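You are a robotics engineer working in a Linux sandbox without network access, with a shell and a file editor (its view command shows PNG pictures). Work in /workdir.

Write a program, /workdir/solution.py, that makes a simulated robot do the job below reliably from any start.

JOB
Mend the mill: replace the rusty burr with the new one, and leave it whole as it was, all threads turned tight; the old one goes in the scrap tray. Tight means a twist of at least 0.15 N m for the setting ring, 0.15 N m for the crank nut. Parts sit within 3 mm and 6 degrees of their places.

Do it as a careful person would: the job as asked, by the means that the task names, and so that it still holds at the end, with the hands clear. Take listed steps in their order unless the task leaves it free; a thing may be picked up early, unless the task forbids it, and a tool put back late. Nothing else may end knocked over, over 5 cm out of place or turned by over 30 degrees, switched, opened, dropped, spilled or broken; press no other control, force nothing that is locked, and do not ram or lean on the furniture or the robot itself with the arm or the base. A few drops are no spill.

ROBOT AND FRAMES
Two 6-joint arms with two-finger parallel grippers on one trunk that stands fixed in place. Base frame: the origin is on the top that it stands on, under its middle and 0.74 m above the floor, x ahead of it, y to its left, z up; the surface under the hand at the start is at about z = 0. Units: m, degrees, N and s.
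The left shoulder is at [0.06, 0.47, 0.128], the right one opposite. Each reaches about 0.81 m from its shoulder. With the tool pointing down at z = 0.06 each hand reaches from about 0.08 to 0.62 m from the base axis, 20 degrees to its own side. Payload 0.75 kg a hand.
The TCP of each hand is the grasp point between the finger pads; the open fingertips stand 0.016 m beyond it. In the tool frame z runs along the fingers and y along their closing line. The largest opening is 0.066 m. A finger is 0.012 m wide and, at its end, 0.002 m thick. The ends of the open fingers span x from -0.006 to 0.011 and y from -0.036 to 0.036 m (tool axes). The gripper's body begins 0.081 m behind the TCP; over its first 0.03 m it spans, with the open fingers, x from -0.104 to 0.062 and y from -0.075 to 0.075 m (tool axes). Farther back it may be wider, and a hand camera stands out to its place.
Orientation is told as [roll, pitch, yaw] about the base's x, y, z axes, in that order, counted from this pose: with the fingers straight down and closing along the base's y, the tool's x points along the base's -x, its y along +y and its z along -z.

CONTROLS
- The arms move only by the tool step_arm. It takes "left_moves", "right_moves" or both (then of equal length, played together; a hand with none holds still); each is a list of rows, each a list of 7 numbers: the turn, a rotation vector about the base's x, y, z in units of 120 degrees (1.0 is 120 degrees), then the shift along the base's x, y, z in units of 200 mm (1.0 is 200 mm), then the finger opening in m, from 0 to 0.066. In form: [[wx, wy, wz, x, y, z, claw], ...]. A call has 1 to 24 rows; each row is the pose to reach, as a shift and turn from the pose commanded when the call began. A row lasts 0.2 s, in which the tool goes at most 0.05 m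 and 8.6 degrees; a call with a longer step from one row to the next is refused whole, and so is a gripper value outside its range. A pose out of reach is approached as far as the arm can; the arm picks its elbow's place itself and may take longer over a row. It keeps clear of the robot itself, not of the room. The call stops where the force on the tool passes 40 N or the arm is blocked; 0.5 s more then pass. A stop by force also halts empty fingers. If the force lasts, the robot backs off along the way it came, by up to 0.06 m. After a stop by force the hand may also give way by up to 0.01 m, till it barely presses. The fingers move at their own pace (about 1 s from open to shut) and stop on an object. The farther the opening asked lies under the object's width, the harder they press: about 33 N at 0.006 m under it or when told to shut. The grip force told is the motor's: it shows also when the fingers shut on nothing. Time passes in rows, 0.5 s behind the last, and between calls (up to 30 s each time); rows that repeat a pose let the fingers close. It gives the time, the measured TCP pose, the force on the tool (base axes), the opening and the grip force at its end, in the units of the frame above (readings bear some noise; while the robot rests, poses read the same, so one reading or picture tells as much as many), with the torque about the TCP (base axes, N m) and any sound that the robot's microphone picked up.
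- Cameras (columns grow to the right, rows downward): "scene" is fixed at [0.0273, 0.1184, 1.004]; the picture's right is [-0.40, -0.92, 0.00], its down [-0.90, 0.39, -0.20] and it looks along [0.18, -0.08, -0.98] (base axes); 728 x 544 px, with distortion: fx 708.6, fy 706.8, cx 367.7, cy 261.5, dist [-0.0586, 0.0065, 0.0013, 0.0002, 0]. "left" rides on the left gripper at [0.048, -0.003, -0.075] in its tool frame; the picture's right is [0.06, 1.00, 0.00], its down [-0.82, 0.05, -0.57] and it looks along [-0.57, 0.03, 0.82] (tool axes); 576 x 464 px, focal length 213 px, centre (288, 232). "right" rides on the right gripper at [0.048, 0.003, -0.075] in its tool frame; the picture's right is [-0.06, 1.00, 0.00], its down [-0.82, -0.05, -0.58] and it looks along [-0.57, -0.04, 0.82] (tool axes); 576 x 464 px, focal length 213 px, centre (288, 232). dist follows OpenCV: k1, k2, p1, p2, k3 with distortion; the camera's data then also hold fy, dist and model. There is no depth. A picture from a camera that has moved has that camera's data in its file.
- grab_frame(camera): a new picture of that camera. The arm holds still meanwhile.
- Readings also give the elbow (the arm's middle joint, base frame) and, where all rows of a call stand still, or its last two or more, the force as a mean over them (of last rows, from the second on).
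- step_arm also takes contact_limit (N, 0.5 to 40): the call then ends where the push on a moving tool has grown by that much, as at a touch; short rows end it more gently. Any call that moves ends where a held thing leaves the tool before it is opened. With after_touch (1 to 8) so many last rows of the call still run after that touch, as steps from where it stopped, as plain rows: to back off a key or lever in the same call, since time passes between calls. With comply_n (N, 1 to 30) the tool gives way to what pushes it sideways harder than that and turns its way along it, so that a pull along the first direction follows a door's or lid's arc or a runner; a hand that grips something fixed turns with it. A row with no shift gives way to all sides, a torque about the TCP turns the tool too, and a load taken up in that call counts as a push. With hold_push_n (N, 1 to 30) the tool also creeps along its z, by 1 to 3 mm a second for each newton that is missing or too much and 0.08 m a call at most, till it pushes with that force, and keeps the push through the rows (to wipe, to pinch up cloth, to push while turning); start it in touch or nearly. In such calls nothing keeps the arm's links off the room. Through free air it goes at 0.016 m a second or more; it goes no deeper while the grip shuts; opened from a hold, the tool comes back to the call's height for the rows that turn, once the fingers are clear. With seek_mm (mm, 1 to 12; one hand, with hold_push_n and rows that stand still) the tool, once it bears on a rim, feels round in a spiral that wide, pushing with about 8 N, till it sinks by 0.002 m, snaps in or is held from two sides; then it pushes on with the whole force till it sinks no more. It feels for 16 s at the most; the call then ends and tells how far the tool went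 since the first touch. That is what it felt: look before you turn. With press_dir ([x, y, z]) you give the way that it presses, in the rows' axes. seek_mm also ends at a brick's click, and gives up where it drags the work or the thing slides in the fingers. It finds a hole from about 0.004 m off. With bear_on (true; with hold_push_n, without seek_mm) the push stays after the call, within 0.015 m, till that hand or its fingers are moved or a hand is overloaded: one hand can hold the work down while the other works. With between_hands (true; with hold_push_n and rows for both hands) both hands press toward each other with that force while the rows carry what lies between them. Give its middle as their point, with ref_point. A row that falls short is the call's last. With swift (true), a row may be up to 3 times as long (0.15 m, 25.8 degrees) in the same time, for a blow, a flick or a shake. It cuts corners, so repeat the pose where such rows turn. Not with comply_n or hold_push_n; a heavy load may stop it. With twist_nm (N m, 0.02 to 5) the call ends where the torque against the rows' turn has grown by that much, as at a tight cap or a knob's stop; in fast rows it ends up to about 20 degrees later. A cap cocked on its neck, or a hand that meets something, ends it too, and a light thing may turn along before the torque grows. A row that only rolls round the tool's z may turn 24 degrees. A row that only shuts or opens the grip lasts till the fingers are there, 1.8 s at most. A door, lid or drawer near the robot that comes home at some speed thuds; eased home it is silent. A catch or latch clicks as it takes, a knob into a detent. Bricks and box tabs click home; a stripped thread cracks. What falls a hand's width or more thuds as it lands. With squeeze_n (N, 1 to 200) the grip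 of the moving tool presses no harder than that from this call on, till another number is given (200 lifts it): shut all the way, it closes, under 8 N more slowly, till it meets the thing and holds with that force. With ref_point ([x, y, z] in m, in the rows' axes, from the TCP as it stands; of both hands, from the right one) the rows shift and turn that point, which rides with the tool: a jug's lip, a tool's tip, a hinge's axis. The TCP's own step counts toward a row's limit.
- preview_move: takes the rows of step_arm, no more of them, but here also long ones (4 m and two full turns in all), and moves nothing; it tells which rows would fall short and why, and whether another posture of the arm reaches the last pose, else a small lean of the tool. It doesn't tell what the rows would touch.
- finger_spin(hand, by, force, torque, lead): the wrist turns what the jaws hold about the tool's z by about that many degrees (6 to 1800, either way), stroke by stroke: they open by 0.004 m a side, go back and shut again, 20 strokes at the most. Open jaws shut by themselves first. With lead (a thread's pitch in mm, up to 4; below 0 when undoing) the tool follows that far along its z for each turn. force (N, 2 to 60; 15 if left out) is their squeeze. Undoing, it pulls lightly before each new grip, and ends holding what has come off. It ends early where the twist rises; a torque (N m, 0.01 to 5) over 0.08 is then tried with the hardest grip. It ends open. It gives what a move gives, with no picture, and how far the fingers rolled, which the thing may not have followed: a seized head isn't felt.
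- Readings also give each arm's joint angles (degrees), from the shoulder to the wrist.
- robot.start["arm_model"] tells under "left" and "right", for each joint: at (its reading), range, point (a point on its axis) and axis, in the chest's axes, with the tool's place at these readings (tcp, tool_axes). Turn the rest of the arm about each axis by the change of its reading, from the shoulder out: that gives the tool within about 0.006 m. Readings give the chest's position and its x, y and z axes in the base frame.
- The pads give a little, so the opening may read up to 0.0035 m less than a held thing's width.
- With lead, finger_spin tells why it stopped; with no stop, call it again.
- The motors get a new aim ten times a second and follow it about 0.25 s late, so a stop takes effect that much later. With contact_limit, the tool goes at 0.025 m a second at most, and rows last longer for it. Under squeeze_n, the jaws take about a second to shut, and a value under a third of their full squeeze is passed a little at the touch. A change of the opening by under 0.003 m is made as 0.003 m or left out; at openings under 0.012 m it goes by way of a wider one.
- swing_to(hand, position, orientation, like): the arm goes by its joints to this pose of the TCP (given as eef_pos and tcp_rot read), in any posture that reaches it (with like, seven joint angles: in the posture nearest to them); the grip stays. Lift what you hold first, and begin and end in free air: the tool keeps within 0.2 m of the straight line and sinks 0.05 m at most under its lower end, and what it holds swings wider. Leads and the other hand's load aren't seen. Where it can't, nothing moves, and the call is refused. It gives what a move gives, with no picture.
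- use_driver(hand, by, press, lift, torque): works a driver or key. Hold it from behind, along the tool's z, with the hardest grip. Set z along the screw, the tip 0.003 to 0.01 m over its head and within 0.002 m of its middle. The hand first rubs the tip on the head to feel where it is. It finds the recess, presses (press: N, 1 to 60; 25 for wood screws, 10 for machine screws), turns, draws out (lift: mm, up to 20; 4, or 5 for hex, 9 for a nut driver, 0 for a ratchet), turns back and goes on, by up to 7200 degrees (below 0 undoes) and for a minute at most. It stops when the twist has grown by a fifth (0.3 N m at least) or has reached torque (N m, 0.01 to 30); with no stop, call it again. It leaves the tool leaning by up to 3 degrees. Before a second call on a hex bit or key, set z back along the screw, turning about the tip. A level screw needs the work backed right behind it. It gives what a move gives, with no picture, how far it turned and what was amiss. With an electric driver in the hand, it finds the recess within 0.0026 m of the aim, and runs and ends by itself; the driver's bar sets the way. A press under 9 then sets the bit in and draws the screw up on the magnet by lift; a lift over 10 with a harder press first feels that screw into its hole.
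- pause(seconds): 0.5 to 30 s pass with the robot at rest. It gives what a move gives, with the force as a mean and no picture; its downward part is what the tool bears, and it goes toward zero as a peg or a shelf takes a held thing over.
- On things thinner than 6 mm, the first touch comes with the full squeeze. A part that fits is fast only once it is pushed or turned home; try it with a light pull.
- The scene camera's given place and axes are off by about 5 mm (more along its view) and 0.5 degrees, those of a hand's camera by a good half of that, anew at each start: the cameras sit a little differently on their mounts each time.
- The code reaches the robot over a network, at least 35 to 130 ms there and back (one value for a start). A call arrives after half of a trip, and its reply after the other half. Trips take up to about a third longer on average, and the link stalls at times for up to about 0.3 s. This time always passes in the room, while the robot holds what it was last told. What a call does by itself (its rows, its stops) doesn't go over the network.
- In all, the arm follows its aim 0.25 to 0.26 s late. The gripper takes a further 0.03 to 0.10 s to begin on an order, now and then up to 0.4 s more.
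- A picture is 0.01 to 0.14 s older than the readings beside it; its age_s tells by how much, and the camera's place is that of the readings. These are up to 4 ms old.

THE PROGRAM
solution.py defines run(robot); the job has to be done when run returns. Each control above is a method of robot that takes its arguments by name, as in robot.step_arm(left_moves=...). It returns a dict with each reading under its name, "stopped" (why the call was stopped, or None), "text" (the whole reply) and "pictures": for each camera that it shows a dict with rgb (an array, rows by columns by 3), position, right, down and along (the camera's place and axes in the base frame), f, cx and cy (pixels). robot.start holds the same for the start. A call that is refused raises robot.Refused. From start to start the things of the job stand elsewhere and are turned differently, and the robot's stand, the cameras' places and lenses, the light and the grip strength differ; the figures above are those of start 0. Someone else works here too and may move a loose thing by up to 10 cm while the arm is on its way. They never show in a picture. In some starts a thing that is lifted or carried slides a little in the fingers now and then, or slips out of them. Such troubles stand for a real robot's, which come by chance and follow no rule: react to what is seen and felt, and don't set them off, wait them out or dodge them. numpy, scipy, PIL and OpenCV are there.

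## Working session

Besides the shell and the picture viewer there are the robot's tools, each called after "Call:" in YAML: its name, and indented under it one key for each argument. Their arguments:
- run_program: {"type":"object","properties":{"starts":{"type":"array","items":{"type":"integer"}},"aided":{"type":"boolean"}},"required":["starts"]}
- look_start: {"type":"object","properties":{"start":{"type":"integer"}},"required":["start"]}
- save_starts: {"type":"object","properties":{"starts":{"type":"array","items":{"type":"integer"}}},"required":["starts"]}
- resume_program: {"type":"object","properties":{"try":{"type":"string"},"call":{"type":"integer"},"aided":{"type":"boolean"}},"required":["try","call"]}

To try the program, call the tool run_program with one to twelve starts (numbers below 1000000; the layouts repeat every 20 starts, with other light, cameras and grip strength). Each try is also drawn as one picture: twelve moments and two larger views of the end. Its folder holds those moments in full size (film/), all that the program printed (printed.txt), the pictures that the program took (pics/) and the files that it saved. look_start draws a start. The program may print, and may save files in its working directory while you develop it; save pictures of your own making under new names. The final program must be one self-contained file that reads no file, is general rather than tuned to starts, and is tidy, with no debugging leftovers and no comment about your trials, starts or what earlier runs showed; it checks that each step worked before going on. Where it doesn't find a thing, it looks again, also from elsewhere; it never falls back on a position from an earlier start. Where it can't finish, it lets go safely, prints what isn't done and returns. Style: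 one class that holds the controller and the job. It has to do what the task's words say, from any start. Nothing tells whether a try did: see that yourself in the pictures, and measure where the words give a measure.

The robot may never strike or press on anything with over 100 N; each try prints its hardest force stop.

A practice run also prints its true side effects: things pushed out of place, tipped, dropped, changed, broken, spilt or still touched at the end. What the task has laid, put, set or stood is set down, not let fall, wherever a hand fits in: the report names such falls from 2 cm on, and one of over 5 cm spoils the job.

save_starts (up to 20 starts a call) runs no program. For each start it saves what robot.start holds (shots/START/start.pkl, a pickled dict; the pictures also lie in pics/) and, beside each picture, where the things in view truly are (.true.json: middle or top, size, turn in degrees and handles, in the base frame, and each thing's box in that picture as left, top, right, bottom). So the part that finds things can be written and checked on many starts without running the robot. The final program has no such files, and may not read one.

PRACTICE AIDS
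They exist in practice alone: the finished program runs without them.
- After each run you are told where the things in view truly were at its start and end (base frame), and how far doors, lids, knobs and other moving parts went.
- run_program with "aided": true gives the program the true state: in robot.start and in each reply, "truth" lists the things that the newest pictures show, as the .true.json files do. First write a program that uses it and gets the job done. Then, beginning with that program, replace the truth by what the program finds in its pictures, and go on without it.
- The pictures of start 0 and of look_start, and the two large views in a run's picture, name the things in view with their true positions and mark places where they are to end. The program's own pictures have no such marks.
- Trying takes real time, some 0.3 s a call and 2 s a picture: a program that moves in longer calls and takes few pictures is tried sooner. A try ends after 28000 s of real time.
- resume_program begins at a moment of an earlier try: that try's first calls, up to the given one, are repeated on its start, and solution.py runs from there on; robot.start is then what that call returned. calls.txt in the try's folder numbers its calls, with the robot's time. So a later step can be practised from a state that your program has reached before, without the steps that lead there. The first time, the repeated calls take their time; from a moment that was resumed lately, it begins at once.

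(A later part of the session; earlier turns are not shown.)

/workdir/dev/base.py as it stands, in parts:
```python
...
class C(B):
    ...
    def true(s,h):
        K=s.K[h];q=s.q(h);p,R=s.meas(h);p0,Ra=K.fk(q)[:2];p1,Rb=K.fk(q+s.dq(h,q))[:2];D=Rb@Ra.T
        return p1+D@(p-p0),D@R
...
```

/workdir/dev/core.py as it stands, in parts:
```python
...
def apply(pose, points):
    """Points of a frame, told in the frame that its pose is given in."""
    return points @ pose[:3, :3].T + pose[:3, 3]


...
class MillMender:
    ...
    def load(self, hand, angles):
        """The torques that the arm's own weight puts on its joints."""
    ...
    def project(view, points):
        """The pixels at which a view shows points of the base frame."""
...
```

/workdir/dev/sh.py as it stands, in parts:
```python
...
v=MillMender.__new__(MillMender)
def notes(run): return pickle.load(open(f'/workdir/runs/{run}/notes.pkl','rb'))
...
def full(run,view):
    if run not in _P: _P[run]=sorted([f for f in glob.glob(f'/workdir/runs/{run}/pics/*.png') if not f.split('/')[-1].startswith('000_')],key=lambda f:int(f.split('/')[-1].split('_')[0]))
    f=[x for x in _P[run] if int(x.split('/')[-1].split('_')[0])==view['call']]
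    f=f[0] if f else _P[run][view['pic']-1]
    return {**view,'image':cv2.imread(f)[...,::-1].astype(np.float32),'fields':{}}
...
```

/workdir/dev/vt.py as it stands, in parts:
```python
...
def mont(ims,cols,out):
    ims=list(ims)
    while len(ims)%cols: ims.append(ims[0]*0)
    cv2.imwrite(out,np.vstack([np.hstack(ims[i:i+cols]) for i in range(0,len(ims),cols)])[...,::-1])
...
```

```bash
cd /workdir; cat dev/sh.py dev/vt.py; sed -n 280,290p src/p5_job.py; ls runs | tail -12; cut -c1-220 runs/021_start10/log.txt | grep -v undo | head -120
```

```text
"""sh.py run [cols size] call[:tag] ... : draw noted fits"""
import sys; sys.path.insert(0,'/workdir/dev')
from vt import *
exec(open('/workdir/dev/core.py').read())
exec(open('/workdir/dev/devtail.py').read())
v=MillMender.__new__(MillMender)
def notes(run): return pickle.load(open(f'/workdir/runs/{run}/notes.pkl','rb'))
_P={}
def full(run,view):
    if run not in _P: _P[run]=sorted([f for f in glob.glob(f'/workdir/runs/{run}/pics/*.png') if not f.split('/')[-1].startswith('000_')],key=lambda f:int(f.split('/')[-1].split('_')[0]))
    f=[x for x in _P[run] if int(x.split('/')[-1].split('_')[0])==view['call']]
    f=f[0] if f else _P[run][view['pic']-1]
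    return {**view,'image':cv2.imread(f)[...,::-1].astype(np.float32),'fields':{}}
def nameof(tag): return next((n for n in TN if tag.endswith(n)),None)
if __name__=='__main__':
    ims=[]; cols,sz,pad=int(sys.argv[1]),int(sys.argv[2]),float(sys.argv[3])
    for a in sys.argv[4:]:
        if '_start' in a: run=a; N=notes(run); continue
        c,_,tag=a.partition(':')
        for n in [n for n in N if (c=='*' or n['view']['call']==int(c)) and tag in n['tag']][:(99 if c=='*' else 1)]:
            ims.append(draw(v,full(run,n['view']),SHAPES[nameof(n['tag'])],n['pose'],sz,f"{run} {n['view']['call']} {n['tag']} {n['q']:.2f}",cov=True,pad=pad))
    mont(ims,cols,'/workdir/v/a.png')
import sys,json,glob,pickle,time,numpy as np,cv2
sys.path.insert(0,'/workdir/dev')
src=open('/workdir/src/p1_head.py').read()+'\nclass V:\n'+open('/workdir/src/p3_vision.py').read()
exec(src)
np.set_printoptions(precision=2,suppress=True,linewidth=200,sign=" ")
def mont(ims,cols,out):
    ims=list(ims)
    while len(ims)%cols: ims.append(ims[0]*0)
    cv2.imwrite(out,np.vstack([np.hstack(ims[i:i+cols]) for i in range(0,len(ims),cols)])[...,::-1])
def mkview(p,pose=None):
    T=np.eye(4); T[:3,:3]=Rotation.from_matrix(np.array([p['right'],p['down'],p['along']]).T).as_matrix(); T[:3,3]=p['position']
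    return dict(image=p['rgb'].astype(np.float32),pose=T if pose is None else pose,focal=np.array([p['f'],p.get('fy',p['f'])]),centre=np.array([p['cx'],p['cy']])-.5,dist=p.get('dist'),covered=[],fields={})
def draw(v,view,shape,pose,sz=400,txt='',gamma=.7,pad=.62,cov=False):
    P,n,c=v.outline(view,shape,pose); x=v.project(view,apply(pose,P)); al=v.project(view,apply(pose,np.concatenate([s[2] for s in shape]))) if len(x)<5 else x
    m=(al.min(0)+al.max(0))/2; r=max((al.max(0)-al.min(0)).max()*pad,12); k=sz/2/r
    M=np.array([[k,0,sz/2-k*m[0]],[0,k,sz/2-k*m[1]]]); im=cv2.warpAffine((255*(view['image']/255.)**gamma).astype(np.uint8),M,(sz,sz),flags=cv2.INTER_CUBIC)
    for q in x: cv2.circle(im,tuple(int(16*a) for a in M@[*q,1]),16,(0,255,0),-1,cv2.LINE_AA,4)
    if cov:
        for h in view['covered']: cv2.polylines(im,[(np.c_[h[1],np.ones(len(h[1]))]@M.T).clip(-9000,9000).astype(np.int32)],True,(255,0,255),1)
    cv2.putText(im,txt,(3,14),0,.45,(0,255,255)); return im
        return pose

    def hover(self, hand, yaw=None):
        """Go over the mill with the fingers open and look at it; returns the view."""
        self.fingers(hand, OPEN)
        yaw = self.bearing(hand, self.mill()) if yaw is None else yaw
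        self.travel(hand, self.reachable(hand, self.pointing_down((*self.mill()[:2, 3], 0.205), yaw)))
        return self.watch_mill(hand)

    def grip_in_mill(self, hand, name):
        """Grip the crank, the spring or the burr where it sits."""
015_start0
016_start0
017_start0
018_start0
019_start0
021_start0
021_start10
021_start3
021_start7
022_start0
022_start10
022_start3
   0    0.0 ===== 0 find the things
   3    3.7 board s q0.91 at [ 371.0 -292.6    1.2] y77.3 t0.4 err [ 5.0 -1.6  1.2] rel [ 5.0 -1.6  1.2] T0
   3    3.7 mill s q0.83 at [377.8  -6.5  -0.8] y111.0 t0.6 err [ 4.8 -0.5 -0.8] ey1.0 T0
   3    3.7 tray s q0.84 at [356.7 187.3 -25.9] y127.2 t0.6 err [ 10.7   5.3 -25.9] rel [ 10.7   5.3 -25.9] T0
   6    9.1 mill r q0.91 at [370.6 -13.0   2.0] y114.1 t0.5 err [-2.4 -7.0  2.0] ey4.1 T0 surprise 1.27
   8   13.2 mill r q0.80 at [380.5 -14.0  -0.5] y113.3 t0.6 err [ 7.5 -8.0 -0.5] ey3.3 T0 surprise 3.51
  10   17.3 mill r q0.88 at [379.7  -9.4   0.3] y112.9 t0.9 err [ 6.7 -3.4  0.3] ey2.9 T0 surprise 11.67
  12   21.1 mill r q0.90 at [377.3  -7.5   0.5] y110.5 t0.0 err [ 4.3 -1.5  0.5] ey0.5 T0 surprise 1.11
  14   24.4 mill r q0.85 at [378.4  -7.9   0.3] y110.7 t0.2 err [ 5.4 -1.9  0.3] ey0.7 T0 surprise 5.55
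  16   27.4 mill r q0.88 at [375.5  -7.7   0.6] y111.0 t0.3 err [ 2.5 -1.7  0.6] ey1.0 T0 surprise 8.22
  18   29.7 mill r q0.76 at [377.3  -5.2   0.0] y110.7 t0.1 err [ 4.3  0.8  0.0] ey0.7 T0 surprise 21.97
  20   31.9 mill r q0.90 at [374.3  -7.9   0.4] y110.8 t0.1 err [ 1.3 -1.9  0.4] ey0.8 T0 surprise 3.29
  20   31.9 cal [0.35, -0.94, 0.64, -0.63, -0.92, 3.4, 0.08, 0.02, -0.19] [ 0.2  1.4  3.7] [0.21, -0.36, -0.04] mill [375.1  -8.4 110.7]
  24   36.0 new burr s q0.55 at [ 324.6 -182.9    7.7] y0.7 t1.0 err [ 2.6 -3.9 -0.3] rel [ 0.5 -1.5 -0.3] T0
  25   37.5 CHECKPOINT after 0
  25   37.5 ===== 1 take off the nut
  28   42.8 mill r q0.89 at [374.8  -8.2   0.3] y110.8 t0.1 err [ 1.8 -2.2  0.3] ey0.8 T0 surprise 0.86
  33   49.4 mill r q0.85 at [374.5  -9.0  -0.3] y110.6 t0.6 err [ 1.5 -3.0 -0.3] ey0.6 T0 surprise 11.67
  41   58.1 settle 8 [-0.9  0.1  8.1] -> [-0.0  0.4 -0.4] rot 0.2 lead [[-13, -67, 0, -10, 0, 0], [17, 55, 27, 16, 0, 0]]
  44   61.4 break tool-mill [ -0.9   1.3 165.7] roll -142 F [-2.8, -3.5, 0.7] Tz -0.12 w 0.0217 g 29.1
  45   62.4 break tool-mill [ -1.1   1.2 165.6] roll -127 F [4.8, 6.8, 9.4] Tz -0.01 w 0.0217 g 28.9
  46   63.5 break tool-mill [ -1.1   0.9 165.5] roll -112 F [4.2, 5.8, 7.8] Tz -0.03 w 0.0214 g 29.4
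  47   64.5 break tool-mill [ -1.3   0.8 165.4] roll -97 F [2.0, 3.6, 5.7] Tz -0.05 w 0.0214 g 29.1
  56   78.1 mill r q0.79 at [374.4 -10.4  -0.1] y108.9 t0.2 err [ 2.4 -1.4 -0.1] ey-0.1 T0 surprise 4.9
  64   86.7 settle 8 [ 0.4  2.5  4.8] -> [ 1.3 -0.1  3.3] rot 0.4 lead [[-16, -87, 0, -10, -44, 0], [17, 51, 66, 18, 0, 0]]
  76  104.3 mill r q0.82 at [374.4 -10.5   0.1] y108.8 t0.2 err [ 2.4 -1.5  0.1] ey-0.2 T0 surprise 2.42
  81  109.7 settle 5 [ 0.1  0.4  9.5] -> [ 0.3  0.3 -1.2] rot 0.2 lead [[-23, -70, -17, -10, -9, 0], [17, 86, 66, 19, 3, 0]]
  93  126.7 mill r q0.88 at [374.5 -10.2  -0.0] y108.8 t0.1 err [ 2.5 -1.2 -0.0] ey-0.2 T0 surprise 1.43
  95  129.0 settle 2 [-0.4 -0.1  3.4] -> [-0.3 -0.2 -0.1] rot 0.3 lead [[-23, -79, -7, -13, -9, 0], [17, 71, 82, 19, 2, 0]]
 107  146.4 mill r q0.89 at [374.2 -11.6  -0.1] y107.9 t0.1 err [ 2.2 -0.6 -0.1] ey-0.1 T0 surprise 1.98
 115  155.1 settle 8 [ 0.3  0.8 -3.6] -> [-0.6 -0.2 -5.3] rot 0.5 lead [[-13, -71, -31, -13, 0, 0], [16, 102, 47, 9, 26, 0]]
 127  172.6 mill r q0.84 at [374.3 -11.9   0.5] y107.6 t0.0 err [ 2.3 -0.9  0.5] ey0.6 T0 surprise 2.05
 128  173.8 settle 1 [-0.2  0.6  3.8] -> [ 0.3 -0.2  0.3] rot 0.2 lead [[-7, -62, -31, -13, 0, 0], [16, 102, 34, 1, 26, 0]]
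 140  191.2 mill r q0.82 at [374.1 -12.6   0.1] y107.1 t0.1 err [ 2.1 -0.6  0.1] ey0.1 T0 surprise 0.94
 148  199.8 settle 8 [ 0.2  0.8  4.2] -> [ 0.3 -0.6 -0.2] rot 0.2 lead [[-12, -46, -66, -13, -6, 0], [19, 89, 19, 13, 26, 0]]
 156  211.8 slide at [373.7 -11.3 158.3] y-147.7 t1.0 tool-mill [ -0.6   0.9 178.3] roll 160 F [5.7, 9.0, 0.7] Tz 0.02 w 0.0214 g 22.6 off [-0.5  1.1] goal 164.5
 157  211.8 mill r q0.96 at [374.0 -12.1   0.1] y107.0 t0.1 err [ 2.0 -0.1  0.1] ey0.0 T0 surprise 0.57
 157  211.8 held nut r q0.51 at [376.5 -10.2 157.9] y-147.8 t4.0 err [ 4.5  0.8 -3.1] rel [ 2.4  0.9 -3.1] T3 change [-2.0  0.0 -0.5  0.4  3.0 -0.0]
 162  221.2 held nut r q0.47 at [ 410.7 -385.4   73.2] y13.6 t1.1 err [ 0.7 -0.4 -2.8] rel [-1.4 -0.3 -2.8] T2 change [ 0.2 -0.1  1.3 -0.0 -1.2 -0.0]
 162  221.2 there new burr r q0.56 at [ 324.6 -182.9    8.0] y0.7 t0.0 err [ 2.6 -3.9  0.0] rel [ 0.5 -3.8  0.0] T0 scores [0.0, 0.56]
 164  225.1 down nut at [ 410.3 -384.9    5.4] y13.7 t0.1
 168  228.2 there nut r q0.61 at [ 410.3 -384.9    8.0] y13.7 t0.0 err [ 0.3 -0.9  0.0] rel [-1.8 -0.8  0.0] T0 scores [0.61]
 169  229.3 CHECKPOINT after 1
 169  229.3 ===== 2 take off the crank
 174  237.6 mill r q0.83 at [374.4 -12.0   0.2] y107.0 t0.1 err [ 2.4  0.0  0.2] ey0.0 T0 surprise 1.59
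 174  237.6 crank r q0.63 at [373.7 -11.0 136.9] y107.4 t6.3 err [ 2.4 -0.8  9.9] ey0.4 T7
 185  250.3 settle 8 [-0.0 -1.1 -3.8] -> [ 0.1  0.4 -0.5] rot 0.0 lead [[-13, -72, -30, -13, 0, 0], [18, 66, 28, 19, 4, 0]]
 187  251.8 mill r q0.44 at [375.2 -14.5  -0.4] y107.0 t0.1 err [ 3.2 -2.5 -0.4] ey-0.0 T0 surprise 4.48
 187  251.8 mill r q0.41 at [375.0 -14.4  -0.3] y107.2 t0.1 err [ 3.0 -2.4 -0.3] ey0.2 T0 surprise 3.85
Traceback (most recent call last):
  File "solution.py", line 1276, in dev
    action(*arguments)
    ~~~~~~^^^^^^^^^^^^
  File "solution.py", line 1137, in take_off
    self.grip_in_mill(hand, name)
    ~~~~~~~~~~~~~~~~~^^^^^^^^^^^^
  File "solution.py", line 997, in grip_in_mill
    self.watch_mill(hand)
    ~~~~~~~~~~~~~~~^^^^^^
  File "solution.py", line 633, in watch_mill
    raise RuntimeError('the mill is not where it was')
RuntimeError: the mill is not where it was
```

```bash
cd /workdir; cat > dev/b1.py <<'E'
import sys; sys.argv=['x']; exec(open('/workdir/dev/sh.py').read().split("if __name__")[0])
ims=[]
for run in ['021_start10','021_start0','021_start3','021_start7']:
    N=notes(run)
    for n in N:
        if n['tag'] in('held nut','there nut') or (n['tag']=='mill' and n is N[-1]):
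            V=full(run,n['view'])
            if n['tag']=='mill': continue
            x=v.project(V,apply(n['pose'],np.array([[0,0,.012]])))[0]; r=.026*213/np.linalg.norm(n['pose'][:3,3]+[0,0,.012]-V['pose'][:3,3]); k=240/r
            M=np.array([[k,0,240-k*x[0]],[0,k,240-k*x[1]]]); im=cv2.warpAffine((255*(V['image']/255.)**.7).astype(np.uint8),M,(480,480),flags=cv2.INTER_CUBIC)
            cv2.putText(im,f"{run} {n['view']['call']} {n['tag']}",(3,14),0,.5,(0,255,255)); ims.append(im)
mont(ims[:9],3,'/workdir/v/a.png'); print(len(ims))
E
python3 dev/b1.py; python3 - <<'E'
import json,glob
d=json.load(open(sorted(glob.glob('/workdir/shots/0/pics/*scene.true.json'))[0]))
for t in (d['things'] if isinstance(d,dict) else d): print(t)
E
```

```text
3
{'name': 'spice mill box', 'centre': [0.21, 0.0, 0.08], 'size': [0.12, 0.12, 0.16], 'yaw': 63.0, 'tilt': 0, 'foot_top_z': [0.0, 0.16], 'box': [347, 201, 437, 297]}
{'name': 'new burr', 'centre': [0.321, -0.212, 0.029], 'size': [0.035, 0.035, 0.042], 'yaw': 34.0, 'tilt': 0, 'foot_top_z': [0.008, 0.05], 'box': [479, 113, 503, 142]}
{'name': 'mill crank', 'centre': [0.23, 0.037, 0.157], 'size': [0.104, 0.024, 0.04], 'yaw': 63.0, 'tilt': 0, 'foot_top_z': [0.137, 0.177], 'box': [319, 210, 401, 238]}
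{'name': 'setting ring', 'centre': [0.21, 0.0, 0.132], 'size': [0.03, 0.03, 0.01], 'yaw': 63.0, 'tilt': 0, 'foot_top_z': [0.127, 0.137], 'box': [383, 224, 407, 244]}
{'name': 'crank nut', 'centre': [0.21, 0.0, 0.161], 'size': [0.024, 0.024, 0.023], 'yaw': 63.0, 'tilt': 0, 'foot_top_z': [0.149, 0.172], 'box': [386, 215, 407, 237]}
{'name': 'rusty burr', 'centre': [0.21, 0.0, 0.091], 'size': [0.035, 0.035, 0.042], 'yaw': 63.0, 'tilt': 0, 'foot_top_z': [0.07, 0.112], 'box': [381, 236, 406, 256]}
{'name': 'scrap tray', 'top': [0.291, 0.189, 0.004], 'size': [0.104, 0.084], 'yaw': 97.0}
{'name': 'scrap tray', 'centre': [0.291, 0.189, 0.012], 'size': [0.11, 0.09, 0.024], 'yaw': 97.0, 'tilt': 0, 'foot_top_z': [0.0, 0.024], 'box': [200, 209, 294, 297]}
{'name': 'mill parts board', 'centre': [0.308, -0.257, 0.009], 'size': [0.22, 0.18, 0.017], 'yaw': 90.0, 'tilt': 0, 'foot_top_z': [0.0, 0.017], 'box': [433, 80, 609, 206]}
```

View /workdir/v/a.png

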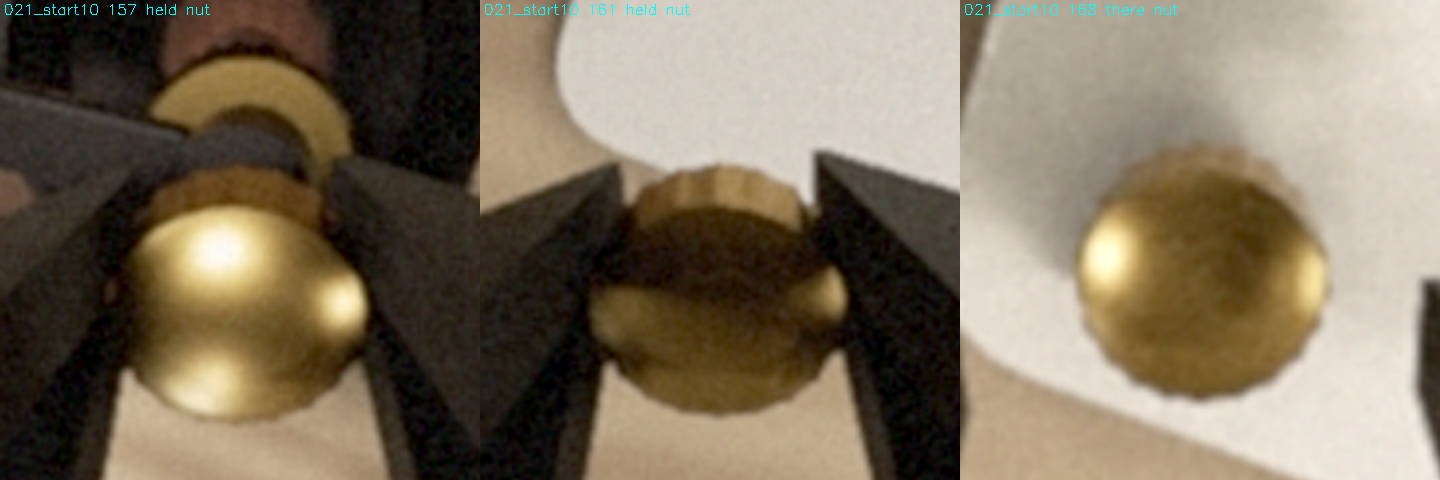

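```bash
cd /workdir; cat dev/t2.py; cut -c1-200 runs/022_start10/log.txt | tail -70 | head -60
```

```text
def run(robot):
    sys.stdout = open('log.txt', 'w', buffering=1)
    m = Dev(Tap(robot)); h = 'right'; out = {}
    m.park('left'); m.park('right')
    for tag, p in (('near', (0.25, -0.05, 0.24)), ('far', (0.40, -0.02, 0.24)), ('board', (0.3, -0.27, 0.12))):
        pose = m.reachable(h, m.pointing_down(p, 1.0))
        m.move(h, pose); goal = m.aim[h]; c = m.command_for(h, goal); rec = []
        stairs = np.r_[0, np.arange(1, 13), np.arange(11, -13, -1), np.arange(-11, 13), 0]
        for k in stairs:
            d = k * np.array([.04, .12, .09, .05, .05, .1]) * DEG
            m.drive(h, [c + d]); rec.append(np.r_[d, m.motors(h) - goal] / DEG)
        out[tag] = np.array(rec)
        def show(t): print(tag, t, np.round((m.motors(h) - goal) / DEG, 2).tolist(), (m.tool(h)[:3, 3] - pose[:3, 3]) * 1e3)
        for way in (1, -1):
            m.lead[h] = np.array([-FRICTION, FRICTION])
            m.move(h, m.reachable(h, frame(z=way * .02) @ pose)); m.move(h, pose); show('arrive')
            m.drive(h, [m.command[h]], rest=4); show('wait')
            m.drive(h, [c]); show('relax')
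            m.fingers(h, 0.02); show('shut'); m.fingers(h, .04); show('open')
            m.roll(h, 1.); show('roll'); m.roll(h, -1.); show('roll back')
    pickle.dump(out, open('out.pkl', 'wb'))
near arrive [0.1, 0.74, -0.87, -0.03, 0.64, -0.0] [-0.1  1.6 -1.5]
near wait [0.11, 0.65, -0.8, -0.03, 0.66, -0.0] [-0.3  1.2 -1.1]
near relax [0.09, 0.53, -0.31, -0.06, 0.09, -0.02] [ 0.1  1.6 -2.7]
near shut [0.09, 0.52, -0.32, -0.06, 0.12, -0.03] [ 0.1  1.5 -2.5]
near open [0.09, 0.52, -0.35, -0.06, 0.14, -0.03] [ 0.1  1.5 -2.4]
near roll [0.08, 0.47, -0.28, -0.02, 0.1, -57.23] [-0.0  1.4 -2.3]
near roll back [0.09, 0.44, -0.22, -0.04, 0.19, -0.42] [-0.2  0.9 -2.4]
near arrive [0.02, -0.11, -0.24, 0.09, 0.23, 0.03] [-0.6 -0.2  2.1]
near wait [-0.0, -0.1, -0.4, 0.07, 0.29, 0.01] [-0.3 -0.1  2.9]
near relax [-0.01, -0.09, -0.42, 0.07, 0.3, -0.0] [-0.2 -0.1  2.9]
near shut [-0.0, -0.05, -0.49, 0.07, 0.32, 0.01] [-0.2  0.1  2.9]
near open [-0.0, -0.05, -0.47, 0.06, 0.2, 0.0] [-0.0  0.4  2.8]
near roll [-0.01, 0.04, -0.59, 0.1, 0.2, -57.09] [ 0.1  0.9  2.7]
near roll back [-0.0, 0.02, -0.54, 0.05, 0.11, -0.5] [ 0.3  1.0  2.6]
far arrive [0.09, -0.17, -0.06, 0.01, 0.14, 0.03] [-1.2 -0.0  1.9]
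far wait [0.07, -0.26, 0.54, -0.01, -0.08, 0.0] [-1.2 -0.4 -0.5]
far relax [0.07, -0.09, 0.23, 0.0, -0.03, 0.0] [-0.8  0.1 -0.4]
far shut [0.03, -0.17, -0.48, 0.04, 0.36, -0.02] [-0.9 -0.4  4.1]
far open [0.01, -0.15, -0.5, 0.06, 0.26, -0.04] [-0.5 -0.2  4.1]
far roll [0.04, -0.1, -0.8, -0.05, 0.33, -56.97] [-0.3 -0.0  5.3]
far roll back [0.07, 0.19, -1.9, -0.08, 1.21, 0.1] [-1.0 -0.6  7.9]
far arrive [0.05, 1.42, -3.38, -0.11, 1.96, 0.06] [ 0.4  0.7  3.6]
far wait [0.08, 1.28, -3.05, -0.21, 1.67, 0.08] [ 0.6  0.9  3.4]
far relax [0.02, 1.21, -1.4, -0.03, 0.6, 0.04] [ 1.3  1.9 -4.4]
far shut [0.03, 1.24, -1.53, -0.03, 0.7, 0.05] [ 1.2  1.9 -4.1]
far open [0.03, 1.29, -1.67, -0.03, 0.78, 0.05] [ 1.2  1.9 -3.9]
far roll [0.04, 1.03, -0.64, -0.08, 0.15, -56.79] [ 1.3  2.0 -6.6]
far roll back [0.02, 0.63, -1.66, -0.07, 0.93, -0.05] [ 0.3  0.3  2.5]
board arrive [-0.09, 0.1, -0.22, 0.03, 0.02, -0.11] [ 1.1  0.4  0.5]
board wait [-0.02, 0.25, -0.12, -0.03, -0.04, -0.01] [ 0.7  0.3 -0.8]
board relax [-0.07, 0.24, -0.13, -0.1, 0.17, -0.04] [ 0.5 -0.5 -0.7]
board shut [-0.06, 0.25, -0.15, -0.1, 0.19, -0.02] [ 0.5 -0.4 -0.6]
board open [-0.08, 0.18, -0.1, -0.07, 0.11, -0.06] [ 0.5 -0.4 -0.5]
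board roll [-0.06, 0.22, -0.17, -0.15, 0.19, -56.81] [ 0.7 -0.5 -0.4]
board roll back [-0.02, 0.18, -0.14, -0.2, 0.22, -0.15] [ 0.5 -0.6 -0.3]
board arrive [0.17, -0.19, -0.14, -0.07, 0.2, 0.1] [-0.4  0.6  1.7]
board wait [0.18, -0.28, -0.26, -0.04, 0.32, 0.09] [-0.3  0.9  2.8]
board relax [0.2, -0.31, -0.27, -0.07, 0.45, 0.22] [-0.6  0.6  3.0]
board shut [0.2, -0.28, -0.3, 0.03, 0.49, 0.19] [-0.8  0.9  3.0]
board open [0.23, -0.29, -0.31, -0.07, 0.48, 0.35] [-0.6  0.8  3.1]
board roll [0.21, -0.31, -0.27, -0.06, 0.39, -56.68] [-0.5  0.8  3.0]
board roll back [0.24, -0.31, -0.27, -0.11, 0.23, -0.02] [-0.1  1.2  3.0]
```

```bash
cd /workdir; grep -E "undo|break|settle" runs/021_start0/log.txt | cut -c1-150 | head -70
```

```text
  34   50.8 settle 1 [-0.5  0.1  4.2] -> [-0.1  0.0  0.3] rot 0.2 lead [[-14, -60, -42, -22, -15, 0], [11, 60, 36, 22, 22, 0]]
  37   54.0 break tool-mill [  0.6  -0.5 167.5] roll -147 F [0.9, 2.3, 9.2] Tz -0.09 w 0.0229 g 33.4
  38   55.0 break tool-mill [  0.7  -0.5 167.5] roll -132 F [0.3, -0.3, 6.6] Tz -0.06 w 0.0229 g 32.9
  39   56.0 break tool-mill [  0.8  -0.4 167.5] roll -117 F [0.4, 1.4, 9.0] Tz 0.0 w 0.0229 g 33.0
  40   57.1 break tool-mill [  0.9  -0.3 167.5] roll -102 F [1.5, 1.4, 8.8] Tz -0.03 w 0.0229 g 33.1
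  41   58.7 undo tool-mill [ -1.7  -0.5 167.9] roll -37 F [-1.6, -3.3, -2.0] Tz -0.02 w 0.0229 g 33.1 turned 124.0
  42   60.3 undo tool-mill [ -2.0  -0.5 168.2] roll 27 F [-2.0, -6.2, -2.2] Tz -0.01 w 0.0229 g 33.2 turned 188.0
  43   61.9 undo tool-mill [ -2.6  -0.8 168.4] roll 91 F [-2.3, -4.9, -0.2] Tz -0.07 w 0.0229 g 33.2 turned 252.0
  44   63.5 undo tool-mill [ -2.3  -1.1 168.7] roll 155 F [-2.1, -2.9, 0.9] Tz -0.07 w 0.0229 g 32.8 turned 316.0
  45   64.7 undo tool-mill [ -2.2  -1.1 168.6] roll 160 F [-0.9, -1.4, 0.0] Tz -0.06 w 0.0229 g 32.7 turned 321.5
  52   73.5 settle 2 [ 2.0  2.1  7.7] -> [-0.2  0.3 -1.0] rot 0.1 lead [[-14, -86, -42, -14, -16, 0], [13, 60, 44, 27, 22, 0]]
  55   77.3 undo tool-mill [   0.5    0.2  168.6] roll -97 F [-0.5, -0.8, -0.2] Tz -0.06 w 0.0229 g 22.5 turned 385.5
  56   79.0 undo tool-mill [   0.4    0.2  168.8] roll -33 F [-0.2, -1.7, -0.7] Tz -0.04 w 0.023 g 22.2 turned 449.5
  57   80.6 undo tool-mill [   0.4    0.2  169.0] roll 31 F [0.8, 1.3, -0.1] Tz -0.06 w 0.023 g 22.6 turned 513.5
  58   82.2 undo tool-mill [   0.2    0.2  169.1] roll 95 F [0.5, 2.5, -0.2] Tz -0.01 w 0.023 g 22.8 turned 577.5
  59   83.8 undo tool-mill [   0.2    0.1  169.2] roll 159 F [-1.0, -3.8, 1.6] Tz -0.01 w 0.0229 g 22.3 turned 641.5
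  67   93.7 settle 3 [ 0.5  0.6  5.9] -> [-0.4  0.3  0.5] rot 0.1 lead [[-23, -84, -24, -14, 0, 0], [0, 60, 29, 27, 11, 0]]
  70   97.5 undo tool-mill [  1.6  -0.1 173.1] roll -97 F [0.8, -0.7, 0.3] Tz 0.0 w 0.023 g 22.0 turned 705.5
  71   99.1 undo tool-mill [   1.3    0.7  173.1] roll -33 F [1.7, 4.3, 0.2] Tz -0.03 w 0.023 g 22.4 turned 769.5
  72  100.8 undo tool-mill [   0.5    0.9  173.2] roll 31 F [1.6, 6.4, 2.0] Tz -0.03 w 0.023 g 22.2 turned 833.5
  73  102.4 undo tool-mill [ -0.1   0.3 173.3] roll 95 F [0.3, 1.4, 3.4] Tz -0.03 w 0.023 g 22.6 turned 897.5
  74  104.0 undo tool-mill [  0.1  -0.5 173.5] roll 159 F [0.7, 2.8, 2.8] Tz -0.04 w 0.023 g 22.2 turned 961.5
  86  118.0 settle 7 [ 0.7 -0.7  4.5] -> [ 0.3  0.3  0.1] rot 0.2 lead [[-6, -96, -15, -14, -8, 0], [13, 54, 25, 27, 12, 0]]
  89  121.8 undo tool-mill [   0.3    0.4  172.4] roll -97 F [-1.1, -2.1, -0.2] Tz 0.0 w 0.0229 g 22.9 turned 1025.5
  90  123.4 undo tool-mill [   0.4    0.3  172.5] roll -33 F [1.1, 1.3, 0.6] Tz -0.03 w 0.0229 g 22.0 turned 1089.5
  91  125.1 undo tool-mill [  0.6  -0.0 172.7] roll 31 F [0.1, -1.6, -0.7] Tz -0.02 w 0.0229 g 22.7 turned 1153.5
  92  126.7 undo tool-mill [  0.8  -0.0 172.8] roll 95 F [-0.9, -0.5, 0.5] Tz -0.01 w 0.0229 g 22.6 turned 1217.5
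  93  128.3 undo tool-mill [   0.8    0.1  172.9] roll 159 F [-1.2, -2.1, 0.1] Tz -0.02 w 0.0229 g 23.0 turned 1281.5
 101  138.2 settle 3 [-0.5 -0.5  5.1] -> [-0.3  0.2 -0.0] rot 0.1 lead [[-23, -96, -42, -14, 0, 0], [13, 87, 12, 27, 44, 0]]
 104  142.0 undo tool-mill [   1.0    0.0  172.5] roll -97 F [0.6, 2.8, 1.7] Tz -0.05 w 0.023 g 22.7 turned 1345.5
 105  143.7 undo tool-mill [   0.8    0.4  172.7] roll -33 F [0.9, 0.2, 0.2] Tz -0.02 w 0.023 g 22.0 turned 1409.5
 106  145.3 undo tool-mill [   0.3    0.9  173.1] roll 31 F [1.3, 2.9, -0.9] Tz -0.05 w 0.023 g 21.9 turned 1473.5
 107  146.9 undo tool-mill [ -0.1   0.5 173.2] roll 95 F [-0.4, -3.8, 0.1] Tz -0.06 w 0.023 g 22.2 turned 1537.5
 108  148.5 undo tool-mill [   0.1    0.0  173.3] roll 159 F [-0.5, -2.8, 0.2] Tz -0.04 w 0.023 g 22.3 turned 1601.5
 118  160.4 settle 5 [ 0.8  0.5  7.1] -> [-0.2 -0.1  0.6] rot 0.1 lead [[-19, -95, -42, -10, -1, 0], [6, 72, 2, 26, 43, 0]]
 121  164.2 undo tool-mill [  0.5  -0.0 175.0] roll -97 F [0.6, 2.9, 2.6] Tz -0.04 w 0.0231 g 22.2 turned 1665.5
 122  165.8 undo tool-mill [  0.6  -0.3 175.2] roll -33 F [1.0, 1.6, 0.4] Tz -0.02 w 0.0231 g 22.6 turned 1729.5
 123  167.5 undo tool-mill [  0.9  -0.3 175.3] roll 31 F [-0.2, -1.2, -0.2] Tz -0.03 w 0.0231 g 22.6 turned 1793.5
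 124  169.1 undo tool-mill [  1.2  -0.1 175.5] roll 95 F [1.1, 3.0, 2.6] Tz -0.04 w 0.0231 g 22.1 turned 1857.5
 125  170.7 undo tool-mill [   1.0    0.2  175.6] roll 159 F [0.4, 0.4, -0.4] Tz -0.05 w 0.023 g 22.5 turned 1921.5
 131  178.5 settle 1 [ 0.6  0.6  3.5] -> [ 0.3  0.2  0.9] rot 0.3 lead [[-19, -82, -42, -10, 0, 0], [8, 72, 0, 26, 43, 0]]
 134  182.4 undo tool-mill [   0.7    0.1  174.3] roll -97 F [-1.1, -2.8, -0.2] Tz -0.02 w 0.0229 g 22.5 turned 1985.5
 135  184.0 undo tool-mill [   1.0    0.2  175.0] roll -33 F [1.0, 1.6, -0.5] Tz -0.02 w 0.0229 g 22.2 turned 2049.5
 136  185.6 undo tool-mill [   1.0    0.2  175.1] roll 31 F [-0.1, -0.4, 0.1] Tz -0.04 w 0.0229 g 22.6 turned 2113.5
 137  187.2 undo tool-mill [   1.0    0.2  175.2] roll 95 F [1.0, 1.9, 0.3] Tz 0.02 w 0.0229 g 22.7 turned 2177.5
 138  188.8 undo tool-mill [   0.9    0.6  175.3] roll 159 F [1.1, 3.6, 1.1] Tz -0.02 w 0.0229 g 22.2 turned 2241.5
 147  199.7 settle 4 [-0.5  1.4  7.8] -> [-0.0 -0.1 -0.7] rot 0.1 lead [[-18, -92, -59, -12, 0, 0], [8, 62, 19, 29, 43, 0]]
 150  203.6 undo tool-mill [ -0.1   0.3 174.7] roll -97 F [1.5, 2.5, -0.5] Tz -0.04 w 0.023 g 22.4 turned 2305.5
 151  205.2 undo tool-mill [  0.4  -0.1 177.3] roll -33 F [-1.3, -4.9, -2.7] Tz -0.03 w 0.023 g 22.9 turned 2369.5
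 152  206.8 undo tool-mill [   0.5    1.0  179.8] roll 31 F [-0.8, -4.1, -1.8] Tz 0.01 w 0.023 g 22.2 turned 2433.5
 153  208.4 undo tool-mill [   0.1    0.7  176.8] roll 95 F [1.2, 1.7, 1.8] Tz -0.03 w 0.023 g 22.2 turned 2497.5
 154  210.0 undo tool-mill [   1.0    0.8  176.2] roll 159 F [0.4, 3.3, 0.8] Tz -0.02 w 0.023 g 22.6 turned 2561.5
 160  217.8 settle 1 [ 0.6  0.5  7.1] -> [-0.4  0.2  1.0] rot 0.2 lead [[-18, -92, -59, -12, 0, 0], [7, 71, 16, 29, 43, 0]]
 163  221.7 undo tool-mill [ -0.4   0.5 175.9] roll -97 F [0.2, 1.2, 0.2] Tz -0.21 w 0.0231 g 22.8 turned 2625.5
 164  223.3 undo tool-mill [  0.3  -0.0 176.7] roll -33 F [-0.9, -2.6, -0.5] Tz -0.17 w 0.023 g 22.3 turned 2689.5
 165  224.9 undo tool-mill [   0.2    0.1  177.8] roll 31 F [-2.9, -7.1, -5.4] Tz -0.19 w 0.0232 g 23.1 turned 2753.5
 166  226.5 undo tool-mill [ -1.2   0.6 178.3] roll 95 F [-1.2, -2.5, 6.0] Tz -0.24 w 0.023 g 22.6 turned 2817.5
 167  228.1 undo tool-mill [   1.3    0.8  177.6] roll 159 F [-0.5, -3.0, -2.8] Tz -0.3 w 0.023 g 22.3 turned 2881.5
 180  243.0 settle 8 [-0.1  0.5  3.2] -> [-0.1  0.5 -0.4] rot 0.2 lead [[-23, -92, -73, -14, -5, 0], [11, 76, 19, 29, 44, 0]]
 183  246.8 undo tool-mill [   0.3    0.0  175.9] roll -97 F [1.3, 2.9, 1.0] Tz 0.0 w 0.023 g 22.5 turned 2945.5
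 184  248.4 undo tool-mill [   0.3    0.2  177.7] roll -33 F [-1.2, -5.6, -2.7] Tz 0.02 w 0.023 g 22.2 turned 3009.5
 185  250.1 undo tool-mill [   0.4    0.5  178.2] roll 31 F [-0.9, -2.6, -0.7] Tz -0.03 w 0.023 g 22.3 turned 3073.5
 186  251.7 undo tool-mill [   0.4    0.8  178.2] roll 95 F [-0.4, 0.1, 0.4] Tz -0.02 w 0.023 g 22.4 turned 3137.5
 187  253.3 undo tool-mill [   0.3    0.9  178.2] roll 159 F [0.3, 1.3, 0.0] Tz 0.01 w 0.023 g 22.4 turned 3201.5
 200  268.4 settle 8 [ 0.4  0.7  5.4] -> [-0.2 -0.2  0.4] rot 0.2 lead [[-23, -120, -55, -14, -35, 0], [3, 65, 55, 29, 26, 0]]
 203  272.2 undo tool-mill [ -0.7   0.7 175.6] roll -97 F [-1.6, -0.1, 0.0] Tz 0.0 w 0.0231 g 22.8 turned 3265.5
 204  273.8 undo tool-mill [ -0.5  -0.4 175.6] roll -33 F [-2.5, -3.3, -0.3] Tz 0.01 w 0.0231 g 22.4 turned 3329.5
 205  275.4 undo tool-mill [  1.2  -1.3 175.9] roll 31 F [-1.1, -5.6, -0.2] Tz -0.02 w 0.0231 g 22.3 turned 3393.5
 206  277.1 undo tool-mill [   1.7    0.0  177.7] roll 95 F [0.6, 0.8, 0.4] Tz -0.03 w 0.0231 g 22.5 turned 3457.5
 207  278.7 undo tool-mill [   1.6    0.9  177.2] roll 159 F [0.6, 2.5, 0.0] Tz 0.0 w 0.0229 g 22.1 turned 3521.5
```

```bash
cd /workdir; python3 dev/sh.py 2 700 0.7 021_start10 174:mill 187:mill; grep -n "186\|185 " runs/021_start10/calls.txt | cut -c1-250 | head
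```

```text
137:137 186.2 s step_arm
185:185 250.3 s step_arm
186:186 251.8 s step_arm
```

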